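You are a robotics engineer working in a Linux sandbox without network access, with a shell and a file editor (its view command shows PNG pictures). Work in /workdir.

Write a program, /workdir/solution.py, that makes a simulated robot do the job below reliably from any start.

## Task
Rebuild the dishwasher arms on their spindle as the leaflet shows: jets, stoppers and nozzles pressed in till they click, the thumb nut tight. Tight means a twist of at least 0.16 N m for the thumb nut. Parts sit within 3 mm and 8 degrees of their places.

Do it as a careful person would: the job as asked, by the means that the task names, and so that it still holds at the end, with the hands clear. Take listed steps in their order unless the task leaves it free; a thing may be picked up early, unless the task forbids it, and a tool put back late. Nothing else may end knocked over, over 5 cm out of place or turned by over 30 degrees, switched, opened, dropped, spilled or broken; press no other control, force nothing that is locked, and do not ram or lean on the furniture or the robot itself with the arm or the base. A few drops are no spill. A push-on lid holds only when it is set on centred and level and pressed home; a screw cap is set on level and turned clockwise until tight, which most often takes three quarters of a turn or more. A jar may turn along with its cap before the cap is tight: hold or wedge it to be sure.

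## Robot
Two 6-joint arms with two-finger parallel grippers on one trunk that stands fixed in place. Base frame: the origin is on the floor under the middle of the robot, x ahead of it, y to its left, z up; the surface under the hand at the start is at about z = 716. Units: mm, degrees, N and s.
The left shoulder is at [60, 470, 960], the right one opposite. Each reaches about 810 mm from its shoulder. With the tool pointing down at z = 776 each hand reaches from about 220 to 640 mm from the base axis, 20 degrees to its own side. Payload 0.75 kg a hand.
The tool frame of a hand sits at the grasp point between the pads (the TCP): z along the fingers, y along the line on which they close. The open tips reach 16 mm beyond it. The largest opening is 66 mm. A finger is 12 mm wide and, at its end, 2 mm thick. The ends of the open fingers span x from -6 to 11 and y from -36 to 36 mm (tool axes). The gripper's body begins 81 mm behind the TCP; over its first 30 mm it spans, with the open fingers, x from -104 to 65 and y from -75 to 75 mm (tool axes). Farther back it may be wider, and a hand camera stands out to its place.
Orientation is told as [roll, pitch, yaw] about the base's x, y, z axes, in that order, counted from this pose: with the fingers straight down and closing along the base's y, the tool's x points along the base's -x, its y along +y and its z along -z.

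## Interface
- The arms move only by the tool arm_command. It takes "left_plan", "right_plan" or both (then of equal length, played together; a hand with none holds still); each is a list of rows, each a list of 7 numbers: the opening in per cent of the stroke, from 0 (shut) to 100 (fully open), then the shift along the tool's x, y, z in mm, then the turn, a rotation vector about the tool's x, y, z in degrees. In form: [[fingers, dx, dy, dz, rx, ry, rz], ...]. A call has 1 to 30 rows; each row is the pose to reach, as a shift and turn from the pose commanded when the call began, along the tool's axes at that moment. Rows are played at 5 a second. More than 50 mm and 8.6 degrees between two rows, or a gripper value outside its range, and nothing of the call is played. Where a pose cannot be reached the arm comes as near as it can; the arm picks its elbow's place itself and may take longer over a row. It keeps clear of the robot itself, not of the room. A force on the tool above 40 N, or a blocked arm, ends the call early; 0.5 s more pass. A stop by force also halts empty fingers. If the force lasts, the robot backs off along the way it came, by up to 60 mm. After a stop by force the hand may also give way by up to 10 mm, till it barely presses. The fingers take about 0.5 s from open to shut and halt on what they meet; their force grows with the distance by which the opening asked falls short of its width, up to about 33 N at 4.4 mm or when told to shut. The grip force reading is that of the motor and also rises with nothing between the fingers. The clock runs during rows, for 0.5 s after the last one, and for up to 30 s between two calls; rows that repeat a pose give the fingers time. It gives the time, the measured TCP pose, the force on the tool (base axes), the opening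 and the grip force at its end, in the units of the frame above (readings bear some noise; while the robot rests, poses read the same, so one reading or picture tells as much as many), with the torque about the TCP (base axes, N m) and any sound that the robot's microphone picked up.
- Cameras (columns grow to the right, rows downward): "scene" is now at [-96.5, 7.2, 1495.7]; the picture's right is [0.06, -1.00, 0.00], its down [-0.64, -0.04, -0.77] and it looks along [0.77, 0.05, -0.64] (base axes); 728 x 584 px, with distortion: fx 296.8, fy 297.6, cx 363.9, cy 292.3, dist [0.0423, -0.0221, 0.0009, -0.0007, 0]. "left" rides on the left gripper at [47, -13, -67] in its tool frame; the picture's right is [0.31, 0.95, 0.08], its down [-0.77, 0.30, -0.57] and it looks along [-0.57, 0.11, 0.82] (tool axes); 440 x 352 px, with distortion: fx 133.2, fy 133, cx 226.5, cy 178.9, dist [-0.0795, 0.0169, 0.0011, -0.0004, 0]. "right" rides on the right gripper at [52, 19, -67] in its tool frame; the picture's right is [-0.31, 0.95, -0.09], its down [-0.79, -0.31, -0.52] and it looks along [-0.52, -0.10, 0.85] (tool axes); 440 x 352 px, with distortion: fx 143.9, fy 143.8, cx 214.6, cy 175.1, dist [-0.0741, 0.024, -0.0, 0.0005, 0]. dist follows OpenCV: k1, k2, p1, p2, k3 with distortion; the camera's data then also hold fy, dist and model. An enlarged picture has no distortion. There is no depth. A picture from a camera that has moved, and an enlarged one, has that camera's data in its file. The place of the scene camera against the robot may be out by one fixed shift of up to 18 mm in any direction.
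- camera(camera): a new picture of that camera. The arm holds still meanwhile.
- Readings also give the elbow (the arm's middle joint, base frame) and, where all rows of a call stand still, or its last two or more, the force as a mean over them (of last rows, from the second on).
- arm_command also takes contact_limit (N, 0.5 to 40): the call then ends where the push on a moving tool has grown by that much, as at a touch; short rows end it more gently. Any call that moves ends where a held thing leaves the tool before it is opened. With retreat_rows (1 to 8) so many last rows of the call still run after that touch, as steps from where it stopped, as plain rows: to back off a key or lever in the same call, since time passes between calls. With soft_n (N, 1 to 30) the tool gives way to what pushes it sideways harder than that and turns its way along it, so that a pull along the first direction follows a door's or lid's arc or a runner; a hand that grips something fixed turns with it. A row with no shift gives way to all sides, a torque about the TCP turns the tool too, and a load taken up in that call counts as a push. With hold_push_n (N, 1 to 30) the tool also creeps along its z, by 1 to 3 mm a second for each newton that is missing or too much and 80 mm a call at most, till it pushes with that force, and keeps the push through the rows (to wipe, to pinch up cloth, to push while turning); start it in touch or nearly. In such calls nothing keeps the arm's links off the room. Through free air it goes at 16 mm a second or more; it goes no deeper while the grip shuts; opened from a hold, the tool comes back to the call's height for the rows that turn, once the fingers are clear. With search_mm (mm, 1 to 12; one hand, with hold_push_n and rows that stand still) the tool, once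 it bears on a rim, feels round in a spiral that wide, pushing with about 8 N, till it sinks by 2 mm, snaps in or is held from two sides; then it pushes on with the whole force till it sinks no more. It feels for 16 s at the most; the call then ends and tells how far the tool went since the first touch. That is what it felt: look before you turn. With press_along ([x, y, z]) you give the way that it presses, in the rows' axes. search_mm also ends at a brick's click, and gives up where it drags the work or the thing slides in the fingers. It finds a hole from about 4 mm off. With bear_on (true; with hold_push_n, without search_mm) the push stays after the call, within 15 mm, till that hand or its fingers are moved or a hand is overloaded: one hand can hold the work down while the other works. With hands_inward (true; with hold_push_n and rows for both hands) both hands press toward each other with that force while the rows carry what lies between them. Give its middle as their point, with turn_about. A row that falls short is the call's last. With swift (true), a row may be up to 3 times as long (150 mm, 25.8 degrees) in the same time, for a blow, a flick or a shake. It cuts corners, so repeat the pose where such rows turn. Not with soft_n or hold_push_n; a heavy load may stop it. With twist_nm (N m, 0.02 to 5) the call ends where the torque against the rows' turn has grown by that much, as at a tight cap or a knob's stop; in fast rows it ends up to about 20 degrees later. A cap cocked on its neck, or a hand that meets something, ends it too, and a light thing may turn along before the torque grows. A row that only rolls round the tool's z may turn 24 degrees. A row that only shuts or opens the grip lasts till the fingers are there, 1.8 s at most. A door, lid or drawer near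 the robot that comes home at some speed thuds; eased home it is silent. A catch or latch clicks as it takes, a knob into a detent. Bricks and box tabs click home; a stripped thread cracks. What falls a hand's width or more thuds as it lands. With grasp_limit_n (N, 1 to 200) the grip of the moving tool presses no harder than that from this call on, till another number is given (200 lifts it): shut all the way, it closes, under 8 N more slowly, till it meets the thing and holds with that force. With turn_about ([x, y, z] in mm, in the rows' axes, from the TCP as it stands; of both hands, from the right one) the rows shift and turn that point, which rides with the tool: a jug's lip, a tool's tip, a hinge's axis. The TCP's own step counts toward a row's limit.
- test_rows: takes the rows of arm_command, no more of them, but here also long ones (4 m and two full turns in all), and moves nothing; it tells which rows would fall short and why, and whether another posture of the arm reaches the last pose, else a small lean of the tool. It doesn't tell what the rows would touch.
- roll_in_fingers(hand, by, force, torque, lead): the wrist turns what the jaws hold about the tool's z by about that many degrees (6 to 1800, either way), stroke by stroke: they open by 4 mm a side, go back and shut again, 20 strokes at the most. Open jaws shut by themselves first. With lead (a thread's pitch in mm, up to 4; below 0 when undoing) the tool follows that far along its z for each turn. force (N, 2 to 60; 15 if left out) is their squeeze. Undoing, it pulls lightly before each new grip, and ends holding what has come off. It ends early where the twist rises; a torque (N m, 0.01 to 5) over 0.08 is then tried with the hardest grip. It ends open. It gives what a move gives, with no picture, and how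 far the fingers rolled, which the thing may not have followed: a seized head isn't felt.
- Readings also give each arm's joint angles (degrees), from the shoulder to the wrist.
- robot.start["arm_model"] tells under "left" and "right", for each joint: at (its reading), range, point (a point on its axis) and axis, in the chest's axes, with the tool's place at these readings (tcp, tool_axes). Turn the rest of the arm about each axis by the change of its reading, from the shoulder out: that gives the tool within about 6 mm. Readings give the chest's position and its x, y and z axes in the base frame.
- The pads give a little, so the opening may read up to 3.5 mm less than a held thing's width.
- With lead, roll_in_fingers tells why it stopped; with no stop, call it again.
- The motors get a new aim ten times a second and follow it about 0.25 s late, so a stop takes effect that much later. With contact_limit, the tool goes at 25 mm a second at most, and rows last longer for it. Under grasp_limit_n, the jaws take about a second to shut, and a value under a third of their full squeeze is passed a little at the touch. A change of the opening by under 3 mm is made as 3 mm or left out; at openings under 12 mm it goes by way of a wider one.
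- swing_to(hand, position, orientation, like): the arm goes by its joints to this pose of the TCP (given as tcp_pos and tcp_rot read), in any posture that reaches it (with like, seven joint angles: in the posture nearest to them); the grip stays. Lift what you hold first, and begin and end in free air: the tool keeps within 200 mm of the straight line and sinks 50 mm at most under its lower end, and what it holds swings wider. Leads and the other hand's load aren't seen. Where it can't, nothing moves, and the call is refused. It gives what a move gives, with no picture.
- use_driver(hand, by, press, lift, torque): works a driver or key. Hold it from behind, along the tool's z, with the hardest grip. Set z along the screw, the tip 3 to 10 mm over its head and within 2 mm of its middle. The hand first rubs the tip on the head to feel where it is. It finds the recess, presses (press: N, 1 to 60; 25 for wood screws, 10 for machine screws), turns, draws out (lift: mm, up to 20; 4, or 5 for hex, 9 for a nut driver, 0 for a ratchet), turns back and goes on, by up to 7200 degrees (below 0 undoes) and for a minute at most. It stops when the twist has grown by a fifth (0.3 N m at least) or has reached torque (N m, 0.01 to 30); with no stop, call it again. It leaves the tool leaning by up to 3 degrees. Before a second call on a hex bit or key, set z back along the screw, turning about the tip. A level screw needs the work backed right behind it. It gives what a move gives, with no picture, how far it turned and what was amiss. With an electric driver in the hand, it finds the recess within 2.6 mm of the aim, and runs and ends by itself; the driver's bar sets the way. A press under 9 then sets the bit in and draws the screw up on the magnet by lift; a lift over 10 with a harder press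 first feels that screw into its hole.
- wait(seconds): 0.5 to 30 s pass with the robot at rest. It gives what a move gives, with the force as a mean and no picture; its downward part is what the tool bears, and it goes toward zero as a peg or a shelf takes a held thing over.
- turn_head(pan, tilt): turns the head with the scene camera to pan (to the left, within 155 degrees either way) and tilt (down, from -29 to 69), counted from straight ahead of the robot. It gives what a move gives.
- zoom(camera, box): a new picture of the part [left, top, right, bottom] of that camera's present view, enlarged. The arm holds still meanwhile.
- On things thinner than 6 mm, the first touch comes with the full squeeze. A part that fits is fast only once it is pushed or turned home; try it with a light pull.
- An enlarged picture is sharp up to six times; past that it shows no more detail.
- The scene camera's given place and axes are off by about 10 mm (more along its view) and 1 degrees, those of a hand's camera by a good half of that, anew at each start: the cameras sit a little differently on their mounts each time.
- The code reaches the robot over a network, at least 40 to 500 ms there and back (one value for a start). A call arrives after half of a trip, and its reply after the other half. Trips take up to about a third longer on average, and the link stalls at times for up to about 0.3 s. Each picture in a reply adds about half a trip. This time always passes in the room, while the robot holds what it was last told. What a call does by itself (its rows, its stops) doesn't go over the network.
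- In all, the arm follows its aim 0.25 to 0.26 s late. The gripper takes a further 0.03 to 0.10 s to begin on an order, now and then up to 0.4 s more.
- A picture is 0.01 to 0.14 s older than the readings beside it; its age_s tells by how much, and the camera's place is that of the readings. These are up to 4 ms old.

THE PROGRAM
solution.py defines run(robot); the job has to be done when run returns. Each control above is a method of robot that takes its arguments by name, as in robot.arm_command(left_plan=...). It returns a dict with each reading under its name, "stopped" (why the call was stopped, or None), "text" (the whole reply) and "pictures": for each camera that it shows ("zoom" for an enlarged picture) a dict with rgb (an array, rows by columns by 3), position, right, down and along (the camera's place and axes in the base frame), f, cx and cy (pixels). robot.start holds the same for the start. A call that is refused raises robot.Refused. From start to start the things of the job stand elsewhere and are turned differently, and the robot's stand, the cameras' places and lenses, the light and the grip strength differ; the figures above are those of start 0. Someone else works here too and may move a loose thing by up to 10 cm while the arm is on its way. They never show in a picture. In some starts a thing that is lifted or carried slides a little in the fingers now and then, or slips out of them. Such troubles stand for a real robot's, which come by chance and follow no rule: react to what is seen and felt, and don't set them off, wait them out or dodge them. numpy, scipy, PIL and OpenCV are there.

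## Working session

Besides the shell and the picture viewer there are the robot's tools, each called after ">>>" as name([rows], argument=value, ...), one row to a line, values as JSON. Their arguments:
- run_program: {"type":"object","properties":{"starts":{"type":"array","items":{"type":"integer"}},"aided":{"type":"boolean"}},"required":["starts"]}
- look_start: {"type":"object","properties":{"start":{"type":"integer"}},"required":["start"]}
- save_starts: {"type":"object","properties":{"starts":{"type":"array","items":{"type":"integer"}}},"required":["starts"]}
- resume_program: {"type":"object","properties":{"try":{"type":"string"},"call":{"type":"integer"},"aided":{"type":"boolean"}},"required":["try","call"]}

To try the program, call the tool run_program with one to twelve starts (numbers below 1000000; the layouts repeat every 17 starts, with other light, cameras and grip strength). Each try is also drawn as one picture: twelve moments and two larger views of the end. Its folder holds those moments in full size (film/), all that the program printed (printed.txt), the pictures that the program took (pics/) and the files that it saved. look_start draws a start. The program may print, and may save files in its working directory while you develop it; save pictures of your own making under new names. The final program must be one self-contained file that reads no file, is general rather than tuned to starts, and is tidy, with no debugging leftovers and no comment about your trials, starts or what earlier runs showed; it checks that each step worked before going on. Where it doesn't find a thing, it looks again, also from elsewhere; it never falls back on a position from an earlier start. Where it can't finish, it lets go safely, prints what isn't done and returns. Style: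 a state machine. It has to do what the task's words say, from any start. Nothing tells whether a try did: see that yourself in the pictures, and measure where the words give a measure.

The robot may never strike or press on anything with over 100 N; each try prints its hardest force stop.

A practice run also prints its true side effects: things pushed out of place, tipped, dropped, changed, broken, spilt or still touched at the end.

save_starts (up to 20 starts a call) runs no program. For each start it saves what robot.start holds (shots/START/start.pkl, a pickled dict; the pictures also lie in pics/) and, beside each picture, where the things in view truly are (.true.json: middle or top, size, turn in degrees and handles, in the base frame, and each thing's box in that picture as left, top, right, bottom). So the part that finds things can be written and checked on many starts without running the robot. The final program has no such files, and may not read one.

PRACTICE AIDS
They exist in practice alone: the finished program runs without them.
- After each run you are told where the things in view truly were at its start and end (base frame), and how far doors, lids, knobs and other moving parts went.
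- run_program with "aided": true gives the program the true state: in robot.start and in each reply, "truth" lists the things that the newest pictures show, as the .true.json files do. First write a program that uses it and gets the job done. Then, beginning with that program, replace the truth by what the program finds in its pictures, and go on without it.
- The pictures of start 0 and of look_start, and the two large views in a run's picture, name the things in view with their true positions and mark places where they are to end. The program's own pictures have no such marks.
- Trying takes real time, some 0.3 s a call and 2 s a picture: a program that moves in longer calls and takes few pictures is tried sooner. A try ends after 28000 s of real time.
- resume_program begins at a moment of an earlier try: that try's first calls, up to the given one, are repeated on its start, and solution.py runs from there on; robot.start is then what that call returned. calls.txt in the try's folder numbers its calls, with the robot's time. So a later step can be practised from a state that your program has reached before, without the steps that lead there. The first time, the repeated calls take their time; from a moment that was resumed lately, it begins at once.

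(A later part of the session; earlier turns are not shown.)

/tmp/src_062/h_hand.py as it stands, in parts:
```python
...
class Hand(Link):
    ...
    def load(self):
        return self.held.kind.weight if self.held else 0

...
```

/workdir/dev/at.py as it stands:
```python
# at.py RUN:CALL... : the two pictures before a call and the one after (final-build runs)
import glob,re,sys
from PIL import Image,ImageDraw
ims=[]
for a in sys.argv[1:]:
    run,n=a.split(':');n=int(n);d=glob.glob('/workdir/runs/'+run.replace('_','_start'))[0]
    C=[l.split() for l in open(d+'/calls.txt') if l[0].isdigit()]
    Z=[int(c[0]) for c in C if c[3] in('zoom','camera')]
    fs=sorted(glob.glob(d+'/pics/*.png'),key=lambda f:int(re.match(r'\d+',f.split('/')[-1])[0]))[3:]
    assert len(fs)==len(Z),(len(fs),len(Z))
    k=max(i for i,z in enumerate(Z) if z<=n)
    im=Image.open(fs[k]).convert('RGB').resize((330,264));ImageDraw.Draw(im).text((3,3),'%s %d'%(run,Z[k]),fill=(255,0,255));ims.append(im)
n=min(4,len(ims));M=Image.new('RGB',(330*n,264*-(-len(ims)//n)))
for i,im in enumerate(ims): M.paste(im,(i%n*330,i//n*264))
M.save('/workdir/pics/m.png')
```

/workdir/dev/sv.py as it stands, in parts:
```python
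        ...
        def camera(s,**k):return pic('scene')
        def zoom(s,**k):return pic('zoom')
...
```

```bash
cd /workdir; sed -n 425,450p runs/062_start141421/calls.txt | awk '{printf "%s:%s:%s ", $1,$2,substr($4,1,2)}'; echo; sed -n 664,686p runs/052_start13/log.txt | cut -c1-190; python3 dev/at.py 062_141421:428 062_141421:436 062_141421:444 062_141421:451
```

```text
425:541.4:zo 426:542.6:ar 427:542.7:zo 428:543.9:ar 429:544.1:zo 430:545.2:ar 431:545.4:zo 432:546.5:ar 433:546.7:zo 434:547.9:ar 435:548.7:ar 436:549.6:ar 437:550.5:ar 438:550.8:zo 439:551.9:ar 440:552.8:ar 441:553.0:zo 442:554.7:ar 443:555.6:ar 444:556.9:wa 445:558.0:wa 446:559.4:ar 447:560.7:ar 448:563.8:ar 449:564.7:sw 450:565.8:ar 
[400] arm_ r 1 [0 0 0 1]  -> [480.3, -300.3, 817.4] F [3 1 5] w 16.5  
[401]    see fing:93 fing:100 spin:81 wash:100 rins:100 jet:100 cam [ 0.1  0.1 -0.   0.  -0.   0. ]
[401]    centre -0.6 [ 0.1 -0.2 -0.1]
[402] arm_ r 1 [0 0 0 1]  -> [480.7, -300.2, 815.6] F [2 1 6] w 16.5  
[403]    see fing:96 fing:100 spin:86 wash:99 rins:100 jet:107 cam [0. 0. 0. 0. 0. 0.]
[403]    centre -1.9 [ 0.3 -0.1 -1.9]
[403] STATE press 578.1 real 793
[404] arm_ r 1 [0 2 0 4]  -> [478.6, -300.3, 813.1] F [2 0 6] w 16.5  
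[405] arm_ r 1 [ 0  0 -1  3]  -> [477.6, -300.4, 809.1] F [4 1 5] w 16.5  
[406] arm_ r 1 [ 0  0 -1  7]  -> [478.4, -300.4, 803.4] F [1 1 8] w 16.5  
[407] arm_ r 1 [ 0  1 -1  9]  -> [480.6, -300.3, 802.4] F [-4 -2 16] w 16.5  
[408]    see fing:91 fing:100 spin:80 wash:100 rins:100 jet:110 cam [ 0.  -0.1  0.1 -0.   0.   0. ]
[408]    push 12 [-4.2 -2.1 16.4] [0.5 0.5 1.1] [-2.9  0.2] [ 1.9 -1. ]
[409] arm_ r 1 [0 2 0 5]  -> [481.6, -300.2, 801.1] F [ 3  1 20] w 16.5  {'heard': 'snap'}
[410]    see fing:95 fing:100 spin:81 wash:98 rins:100 jet:109 cam [-0.1  0.1  0.1 -0.   0.   0.1]
[410]    push 16 [ 3.1  0.6 19.9] [ 0.4  0.5 -0. ] [-3.   0.2] [ 2.1 -1. ]
[410] RES pressed 16 -0.0 snap
[411] arm_ r 3 [  0  -8   1 -19]  -> [482.2, -300.3, 801.1] F [12  5  5] w 16.5  
[412] arm_ r 2 [43  0  0  0]  -> [496.0, -295.6, 840.2] F [-1  0 -7] w 28.5 stopped in row 1 (right hand): the force on the tool passed its limit at 328 N (the readings are from after the st
[412] TROUBLE the right arm stopped in row 1 (right hand): the force on the tool passed its limit at 328 N (the readings are from after the stop); the commanded pose is now the measured one
[412] STATE recover 587.8 real 815
[413] wait r   {'seconds': 1.0} -> [496.1, -295.6, 840.7] F [-1 -1 -9] w 28.5  
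[413] STATE free_hands 589.6 real 817
```

View /workdir/pics/m.png

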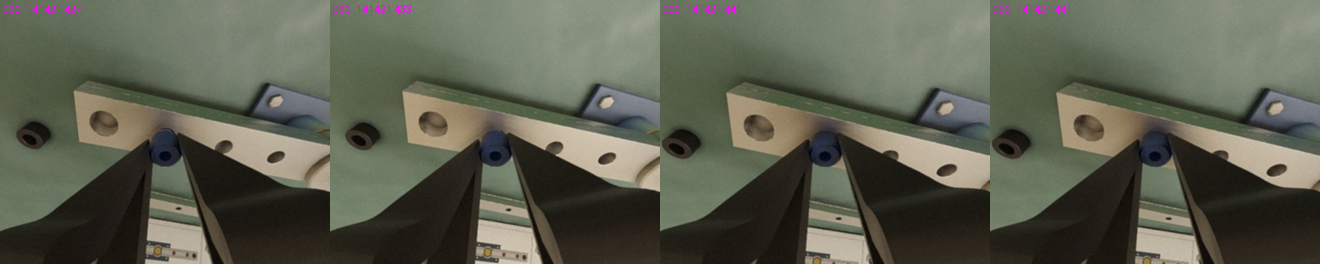

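```bash
cd /workdir; cat > solution.py <<'EOF'
import numpy as np
def show(tag, r):
    T = [(t['name'][:8], t['centre'], t.get('tilt'), t.get('yaw')) for t in r.get('truth', []) if t['name'] in ('wash arm', 'thrust washer') or t['name'] == 'wash jet' and t['centre'][2] > 760]
    print(tag, r.get('time_s'), r.get('right_tcp_pos'), r.get('right_tcp_rot'), r.get('right_wrist_force'), r.get('right_ft_torque'), r.get('right_gripper_width'), r.get('left_wrist_force'), (r.get('stopped') or '')[:90], r.get('heard'), T)
def run(robot):
    r = robot.start
    show('start', r)
    show('open', robot.arm_command(right_plan=[[100 * (r['right_gripper_width'] + 12) / 66, 0, 0, 0, 0, 0, 0]] * 2))
    show('pic', robot.zoom(camera='scene', box=[290, 230, 440, 350]))
    show('pic', robot.camera(camera='right'))
EOF
python3 - <<'EOF'
import pickle
st,rec=pickle.load(open('/workdir/runs/052_start13/rec.pkl','rb'))
for i in list(range(402,424)):
    n,k,r=rec[i]
    T=[(t['name'][:8],t['centre'],t['tilt'],t['yaw']) for t in r.get('truth',[]) if t['name']=='wash arm' or t['name']=='wash jet' and t['centre'][2]>765]
    if T and n=='zoom' or i in (410,411):print(i+1,n,r.get('heard'),T)
EOF
```

```text
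403 zoom None [('wash arm', [483.0, -162.0, 781.0], 0, -92.0), ('wash jet', [478.0, -297.0, 797.0], 2, -157.0)]
408 zoom None [('wash arm', [482.0, -162.0, 782.0], 3, -92.0), ('wash jet', [478.0, -297.0, 784.0], 2, -157.0)]
410 zoom None [('wash arm', [482.0, -162.0, 782.0], 3, -91.0), ('wash jet', [479.0, -297.0, 783.0], 3, -157.0)]
411 arm_command None [('wash arm', [482.0, -162.0, 782.0], 3, -91.0), ('wash jet', [480.0, -297.0, 783.0], 3, -158.0)]
412 arm_command None [('wash arm', [483.0, -162.0, 782.0], 1, -41.0), ('wash jet', [584.0, -251.0, 788.0], 1, -109.0)]
422 zoom None [('wash arm', [483.0, -162.0, 781.0], 0, -50.0), ('wash jet', [570.0, -265.0, 789.0], 0, -117.0)]
423 zoom None [('wash arm', [483.0, -162.0, 781.0], 0, -50.0), ('wash jet', [570.0, -265.0, 789.0], 0, -117.0)]
424 zoom None [('wash arm', [483.0, -162.0, 781.0], 0, -50.0), ('wash jet', [570.0, -265.0, 789.0], 0, -117.0)]
```

>>> resume_program(try="062_start141421", call=442, aided=true)

```text
start 141421: the program ran to its end; ended at 556 s after 3 calls; force stops 1, the hardest at 145 N; side effects: arm nozzle rack is still touched; arm plug2 is still touched; picture: runs/063_start141421/film.png
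truly, at the start (base frame, mm): thrust washer middle [519.0, 42.0, 722.0], turned -114.0 degrees; wash arm middle [545.0, -168.0, 732.0], turned -106.0 degrees; spacer bush middle [510.0, -421.0, 727.0], turned -126.0 degrees; rinse arm middle [617.0, -176.0, 729.0], turned -100.0 degrees; wash jet middle [402.0, 160.0, 736.0], turned 60.0 degrees; wash jet middle [397.0, -405.0, 736.0], turned -38.0 degrees; wash jet middle [435.0, 129.0, 736.0], turned 96.0 degrees; wash jet middle [346.0, -369.0, 736.0], turned -159.0 degrees; wash jet middle [353.0, -412.0, 736.0], turned -128.0 degrees; wash jet middle [390.0, -362.0, 736.0], turned 84.0 degrees; clean-out stopper middle [434.0, -354.0, 736.0], turned 27.0 degrees; clean-out stopper middle [442.0, -398.0, 736.0], turned -160.0 degrees; rinse nozzle middle [404.0, 97.0, 736.0], turned -114.0 degrees; rinse nozzle middle [467.0, 98.0, 736.0], turned -33.0 degrees; rinse nozzle middle [437.0, 66.0, 736.0], turned -24.0 degrees; rinse nozzle middle [372.0, 128.0, 736.0], turned -158.0 degrees
truly, at the end (base frame, mm): thrust washer middle [465.0, -160.0, 757.0], turned 125.0 degrees; wash arm middle [465.0, -160.0, 773.0], turned 91.0 degrees; spacer bush middle [510.0, -421.0, 727.0], turned -126.0 degrees; rinse arm middle [617.0, -176.0, 729.0], turned -100.0 degrees; wash jet middle [402.0, 160.0, 736.0], turned 60.0 degrees; wash jet middle [356.0, -100.0, 736.0], turned 78.0 degrees; wash jet middle [435.0, 129.0, 736.0], turned 96.0 degrees; wash jet middle [468.0, -295.0, 781.0], turned -52.0 degrees; wash jet middle [381.0, -137.0, 737.0], turned -12.0 degrees; wash jet middle [319.0, -124.0, 736.0], turned -162.0 degrees; clean-out stopper middle [520.0, -546.0, 730.0], turned 60.0 degrees; clean-out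 stopper middle [330.0, -63.0, 736.0], turned -44.0 degrees; rinse nozzle middle [404.0, 97.0, 736.0], turned -114.0 degrees; rinse nozzle middle [467.0, 98.0, 736.0], turned -33.0 degrees; rinse nozzle middle [437.0, 66.0, 736.0], turned -24.0 degrees; rinse nozzle middle [372.0, 128.0, 736.0], turned -158.0 degrees
start 554.7 [456.8, -294.9, 792.5] [1.6, -3.4, 18.8] [-1.4, 0.0, 3.7] [0.04, -0.16, 0.06] 16.5 [0.4, 1.4, 22.8]  None [('thrust w', [465.0, -159.0, 757.0], 0, 131.0), ('wash arm', [465.0, -160.0, 774.0], 3, 86.0), ('wash jet', [455.0, -295.0, 775.0], 3, -57.0)]
open 555.6 [460.0, -293.6, 798.4] [1.5, -4.3, 18.6] [5.1, 1.3, 0.0] [-0.02, 0.14, 0.01] 28.5 [-2.2, 4.9, 3.7] stopped in row 1 (right hand): the force on the tool passed its limit at 145 N (the readin None [('thrust w', [465.0, -160.0, 757.0], 0, 125.0), ('wash arm', [465.0, -160.0, 773.0], 0, 91.0), ('wash jet', [468.0, -295.0, 782.0], 0, -52.0)]
pic None None None None None None None  None [('thrust w', [465.0, -160.0, 757.0], 0, 125.0), ('wash arm', [465.0, -160.0, 773.0], 0, 91.0), ('wash jet', [468.0, -295.0, 781.0], 0, -52.0)]
pic None None None None None None None  None [('thrust w', [465.0, -160.0, 757.0], 0, 125.0), ('wash arm', [465.0, -160.0, 773.0], 0, 91.0), ('wash jet', [468.0, -295.0, 781.0], 0, -52.0)]
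```

```bash
cd /workdir && cp solution.py /tmp/exp_resume.py && dev/build.sh final && cmp solution.py /tmp/solution_062.py && echo same; cat /tmp/exp_resume.py; wc -l src/*; cat src/j_moves.py
```

```text
2332 solution.py
same
import numpy as np
def show(tag, r):
    T = [(t['name'][:8], t['centre'], t.get('tilt'), t.get('yaw')) for t in r.get('truth', []) if t['name'] in ('wash arm', 'thrust washer') or t['name'] == 'wash jet' and t['centre'][2] > 760]
    print(tag, r.get('time_s'), r.get('right_tcp_pos'), r.get('right_tcp_rot'), r.get('right_wrist_force'), r.get('right_ft_torque'), r.get('right_gripper_width'), r.get('left_wrist_force'), (r.get('stopped') or '')[:90], r.get('heard'), T)
def run(robot):
    r = robot.start
    show('start', r)
    show('open', robot.arm_command(right_plan=[[100 * (r['right_gripper_width'] + 12) / 66, 0, 0, 0, 0, 0, 0]] * 2))
    show('pic', robot.zoom(camera='scene', box=[290, 230, 440, 350]))
    show('pic', robot.camera(camera='right'))
    97 src/a_geom.py
   175 src/b_solids.py
    81 src/c_kit.py
   120 src/d_belief.py
   185 src/e_view.py
   112 src/f_chart.py
   205 src/g_bench.py
   282 src/h_hand.py
   275 src/i_plan.py
   308 src/j_moves.py
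   522 src/k_job.py
  2362 total
# ---------------------------------------------------------------- handling things

HEADROOM = 28
HOVER, *STAGES = 58, 42, 28, 17, 9, 3
PULL, MOST_PULLS = 17, 60    # N; of five seconds each
HALF_STROKE = 140 * DEG      # of the wrist
WIDEST_SWEEP = 25 * DEG      # of a spray arm, in one go
PITCH = 1.5
TIGHT, FIRM = .2, .26        # N m: the least twist that leaves no doubt, and the one aimed for
LEVEL = np.diag([1, 1, 0])


def travel(hand, target, tries=4):
    """Goes to a pose, over all that stands in the way."""
    relief, points, start = Relief(hand.bench, hand.held), gripper_skin(hand.width), hand.pose()
    if hand.held:
        points = np.vstack([points, apply(hand.held.offset(), thing_skin(hand.held.kind))])
    path = [nudged(start, gap(target, start) * share) for share in np.linspace(0, 1, 30)]
    height = HEADROOM + max(pose[2, 3] + relief.sunk(apply(pose, points), 14).max() for pose in path)
    over_here, over_there = (shifted(pose, UP * max(height - pose[2, 3], 5)) for pose in (start, target))
    try:
        if min(hand.angles[4], hand.angles_for(target)[4]) < 0:
            hand.flip(shifted(over_here, UP * 40), shifted(over_there, UP * 40), target)
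        else:
            hand.cross(over_here, over_there, target)
        with suppress(hand.robot.Refused):
            hand.swing(hand.goal)
    except Halted:
        if not tries:
            raise
        travel(hand, target, tries - 1)


def park(hand):
    if not hand.anchor and length(hand.angles - hand.home) > 15 * DEG:
        travel(hand, hand.parent.pose() @ hand.chain.pose(hand.home))


def rise(hand, height):
    target = shifted(hand.pose(), UP * height)
    try:
        hand.move(target, min(height / 2, 15), lifting=1)
    except Halted:
        hand.move(target, 3, lifting=.5)


def peer_at(hands, spot, distance, leans):
    """Takes a hand to so far from a spot, with its camera on it, and gives the view from there."""
    holds = [pinching((0, 0, 0), bearing, lean * DEG) @ frame(unit(EYE - PINCH) * distance)
             for bearing in BEARINGS for lean in leans]
    _, hand, hold, goal = easiest(hands, [frame(spot)], holds, STROKE, Relief(hands[0].bench))
    park(hand.other())
    hand.opening = STROKE
    travel(hand, goal @ hold)
    view = hand.view()
    view.absorb(list(hand.fingers.values()) + hand.bench.known())
    return view


def sight(hand, *things):
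    """Looks with the hand's camera. Gives those of the things that show neither at their places nor close by."""
    view, belief, lost = hand.view(), hand.belief, set()
    scores = view.absorb(list(hand.fingers.values()) + hand.bench.known())
    for thing in things:
        if scores.get(thing, 1) < MATCH:
            before = belief.cov.copy()
            thing.unsettle(10)
            if view.absorb(hand.bench.riders(thing)).get(thing, 0) < MATCH:
                belief.cov = before
                lost.add(thing)
                log('RES lost', thing.kind.name, round(scores[thing], 2))
    return lost


def insist(lost):
    for thing in lost:
        thing.found = thing.in_hand() or thing.kind in ARMS and thing.parent is not None
        raise Lost(f'the {thing.kind.name} is not where it should be')


def approach(hand, target, point, *watched):
    """Brings a point of the tool to just over its place at the pose target(), and watches things on the way."""
    travel(hand, slanting(hand, target(), HOVER))
    hand.reset_trim()
    lost = set(watched)
    for height in STAGES:
        first = height == STAGES[0]
        miss = hand.lower(slanting(hand, target(), height), point, .8 if first else np.diag([.5, .5, .35]), not first)
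        if miss[2] > 9 and hand.force[2] > 15 and not first:
            raise Trouble(f'something is in the way of the {hand.name} hand')
        for thing in watched:
            thing.unsettle(2 if first else .1)
        lost &= sight(hand, *watched)
        if not first:
            insist(lost)
        log('   stage', height, (apply(hand.pose(), point) - apply(slanting(hand, target(), height), point)).round(1))


def centre(hand, goal, rim):
    """Sinks the held thing past a rim, so high over its goal, in small steps: each only when it is centred."""
    thing = hand.held
    height = (thing.pose() - goal())[2, 3]
    for _ in range(30):
        hand.lower(shifted(goal(), UP * height) @ inverse(thing.offset()), thing.offset()[:3, 3], .6 * LEVEL)
        sight(hand)
        off = (thing.pose() - goal())[:3, 3] - UP * rim
        log('   centre', round(height - rim, 1), off.round(1))
        if off[2] < -1 or height < rim - 6:
            return
        if length(off[:2]) < .3 + .2 * abs(height - rim):
            height -= max(off[2] / 3, 1.3)


def rub_in(hand, goal, rim):
    """Rubs the held thing lightly on a rim, so high over its goal, in a growing spiral till it is well past."""
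    thing, height = hand.held, rim - 1
    for angle in np.arange(0, 1440, 45) * DEG:
        aside = turn(UP * angle)[:, 0] * angle / 8
        target = shifted(goal, UP * (height - 3.5 - length(aside))) @ inverse(thing.offset())
        swivel = np.cross(target[:3, 2], aside) / hand.chain.hand
        hand.lower(nudged(target, np.r_[aside, swivel]), thing.offset()[:3, 3], .2 * LEVEL)
        height = min(height, (thing.pose() - goal)[2, 3])
        log('   rub', round(angle / DEG), ((thing.pose() - goal)[:3, 3] - UP * rim).round(1), hand.force.round())
        if height < rim - 7:
            break
    log('RES rubbed', round(angle / DEG), (thing.pose() - goal)[:3, 3] - UP * rim)


def sink(hand, goal, push):
    """Lowers the held thing toward a pose till it rests and is pushed so hard. Gives the height that is left."""
    target, point, free = goal @ inverse(hand.held.offset()), hand.held.offset()[:3, 3], 3
    top = height = left = (hand.held.pose() - goal)[2, 3]
    while left > -3 and left - height < 30:
        stride = np.clip(min(top - left, left) / 2, 3, 10)
        height -= stride
        before, left = left, height + hand.lower(shifted(target, UP * height), point, .3 * LEVEL, by_wrist=False)[2]
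        hand.trim[3:] -= .3 * gap(hand.pose(), target)[3:]
        log('   sink', round(height), (apply(hand.pose(), point) - apply(target, point)).round(1), round(hand.force[2] - free, 1), (gap(hand.pose(), target)[3:] / DEG).round(1))
        if before - left > .7 * stride:
            free = max(hand.force[2], 1)
        elif hand.force[2] - free > (push if before - left < .25 * stride else 22) and left - height > push:
            break
    return left


def surround(hand, thing, hold, opening, top):
    """Goes down with open fingers till the tool has the pose hold on a thing, whose top is so high."""
    hand.opening = opening
    entry = top - apply(thing.pose() @ hold, PINCH)[2]
    approach(hand, lambda: above(hand, thing.pose() @ hold, entry), PINCH, thing)
    for height in np.linspace(entry + STAGES[-1], 0, int(entry / 6) + 2)[1:]:
        miss = hand.lower(above(hand, thing.pose() @ hold, height), PINCH, .5)
        log('   final', miss.round(1))
    if length(miss) > 5:
        raise Trouble(f'the fingers did not get round the {thing.kind.name}')


def grasp(hand, thing, hold):
    width, top = thing.kind.across(hold), apply(thing.pose(), thing.kind.corners)[:, 2].max()
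    surround(hand, thing, hold, width + SPARE_OPENING, top)
    hand.shut()
    if abs(hand.width - width) > 6:
        raise Trouble(f'the fingers missed the {thing.kind.name}')


def pick(hand, thing, hold):
    grasp(hand, thing, hold)
    thing.unsettle(1.5)
    sight(hand, thing)
    thing.hang_on(hand)
    thing.unsettle()
    hand.held = thing
    log('   held', thing.offset()[:3, 3], thing.offset()[:3, 2])


def clearance(plug, rack, seat):
    """How far a plug is out of its seat in a rack."""
    return apply(inverse(rack.pose() @ seat), plug.pose()[:3, 3])[2]


def comes_free(hand, rack, seat):
    """Lifts the held plug from its seat. Tells whether the rack has stayed on the bench."""
    rise(hand, STEM + 6)
    views = [hand.view(1.2)]
    stayed = rack, None, flat(*rack.pose()[:2, 3], 0, yaw_of(rack.pose())), spread(4, 0, 0, 3)
    lifted = rack, None, hand.held.pose() @ inverse(seat), spread(3, 3, 3, 3)
    if not (hand.bench.choose([stayed], views, GOOD_MATCH) or hand.bench.choose([stayed, lifted], views, MATCH)):
        raise Trouble('the rack is not where it was')
    log('   clearance', apply(inverse(rack.pose() @ seat), hand.held.pose()[:3, 3]), rack.pose()[2])
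    return clearance(hand.held, rack, seat) > STEM - 2


def creeps_free(hand, rack, seat):
    """Pulls steadily at the held plug, no harder than the steadied rack stays down for. Tells whether it came out."""
    plug, start, pull = hand.held, hand.pose(), PULL / 2
    for _ in range(MOST_PULLS):
        if (rack.pose() @ seat)[2, 3] < seat[2, 3] + 2:
            hand.move(shifted(start, UP * clearance(plug, rack, seat)), lifting=1, push=-pull)
            pull = min(pull + 3, PULL)
        hand.wait(5)
        plug.unsettle()
        rack.loosen(spread(1.5, 1, 1, 2))
        sight(hand, plug, rack)
        log('   pull', round(clearance(plug, rack, seat), 1), round((rack.pose() @ seat)[2, 3] - seat[2, 3], 1), round(hand.pose()[2, 3] - start[2, 3], 1), hand.force.round(), _state(hand))
        if clearance(plug, rack, seat) > STEM + 1:
            log('RES drawn after', _)
            return True
    return False


def bring(hand, goal, entry, *watched):
    """Carries the held thing to just over the place where it first meets its seat, so high over the goal."""
    thing, foot = hand.held, hand.held.offset()[:3, 3]
    approach(hand, lambda: shifted(goal(), UP * entry) @ inverse(thing.offset()), foot, thing, *watched)
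    log('   held', thing.offset()[:3, 3], thing.offset()[:3, 2])


def slide(hand, way, hold, height):
    """Takes a thing along a way, so high over the bench top; hold is the tool's pose on the thing."""
    for pose in way[1:]:
        hand.glide(shifted(pose, UP * height) @ hold)
        log('   slide', (gap(hand.pose() @ inverse(hold), pose) / MM_AND_DEGREES).round(1))


def shove(hand, thing, hold, way):
    """Grips a large thing, slides it along a way with its weight on the bench top, and leaves it there."""
    park(hand.other())
    pick(hand, thing, hold)
    slide(hand, way, inverse(thing.offset()), 1 - 1.5 * thing.kind.weight)
    insist(release(hand, None, flat(*thing.pose()[:2, 3], 0, yaw_of(thing.pose())), spread(3, 0, 0, 3)))


def sweep(hands, arm, angle):
    """Turns a fitted spray arm: open fingers push its end round and then shut, which brings it to their middle."""
    end, half, top = arm.kind.solids[0].high
    play = np.clip(angle, *mirrored((STROKE / 2 - half - 5) / end))
    grips_on_ends = [pinching((side * (end - 7), 0, top - 5), bearing, lean * DEG)
                     for side in (-1, 1) for bearing in (0, np.pi) for lean in (0, 25)]
    start, goal = arm.pose(), arm.pose() @ flat(0, 0, 0, angle - play)
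    choices = [(0, [start @ flat(0, 0, 0, play) @ grip]) for grip in grips_on_ends]
    _, hand, hold, _ = best_plan(hands, arm.kind, start, choices, [goal], Relief(hands[0].bench, arm))
    if not hand:
        raise Trouble(f'the {arm.kind.name} cannot be turned')
    park(hand.other())
    surround(hand, arm, hold, STROKE, start[2, 3] + top)
    start = arm.pose()
    for turned in np.linspace(0, angle - play, int(np.ceil(abs(angle - play) / (3 * DEG))) + 1)[1:]:
        hand.lower(start @ flat(0, 0, 0, turned) @ hold, PINCH, .6, by_wrist=False)
    hand.shut(hard=False)
    hand.open_to(STROKE)
    arm.put(arm.parent, arm.offset() @ flat(0, 0, 0, angle), spread(.3, .2, .3, 3))
    rise(hand, 40)
    sight(hand, arm)
    park(hand)
    hand.bench.check_arms()     # the other arm may have turned along


def wound_back(hand, pose):
    """A pose of the tool, turned about its axis so that the wrist has a whole clockwise stroke before it."""
    return pose @ flat(0, 0, 0, -HALF_STROKE - hand.angles_for(pose)[5])


def twirl(hand, twists, push=0.0):
    """Turns the held nut for a stroke, or till it is firm. Gives the twist beyond the wrist's usual friction."""
    nut = hand.held
    hold, pose = inverse(nut.offset()), flat(*nut.pose()[:3, 3], yaw_of(nut.pose()))
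    most, stiff = 0, 0
    while hand.angles[5] < HALF_STROKE - 10 * DEG and most < FIRM and stiff < 7:
        step = 5 if stiff else 20
        pose = pose @ flat(0, 0, -PITCH * step / 360, -step * DEG)
        hand.lower(pose @ hold, PINCH, 0, push=push)
        twists.append(hand.twist)
        excess = twists[-2:] - np.median(twists)
        most, stiff = max(most, excess.mean()), stiff + 1 if excess.max() > .1 else 0
    log('RES twirl', round(most, 2), round(np.median(twists), 2), np.round(twists[-5:], 2), round(hand.angles[5] / DEG), hand.heard)
    return most


def let_go(hand):
    """Takes the load off the arm, then opens the fingers."""
    hand.move(hand.pose(), lifting=.35)
    hand.open_to(hand.width + SPARE_OPENING + 1)
    hand.held = hand.anchor = None


def release(hand, parent, local, deviations):
    """Leaves the held thing on a parent. Gives it as lost if it doesn't show there."""
    thing = hand.held
    let_go(hand)
    thing.put(parent, local, deviations)
    rise(hand, 30)
    return sight(hand, thing)


def withdraw(hand):
    """Sets down what is held, right where it is, and parks the hand."""
    thing = hand.held
    if hand.grips():
        hand.reset_trim()
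        with suppress(Trouble):
            sink(hand, shifted(thing.pose(), -UP * thing.pose()[2, 3]), 2)
    if thing:
        thing.forget()
    if thing or hand.anchor or not hand.opening:
        let_go(hand)
    park(hand)
```

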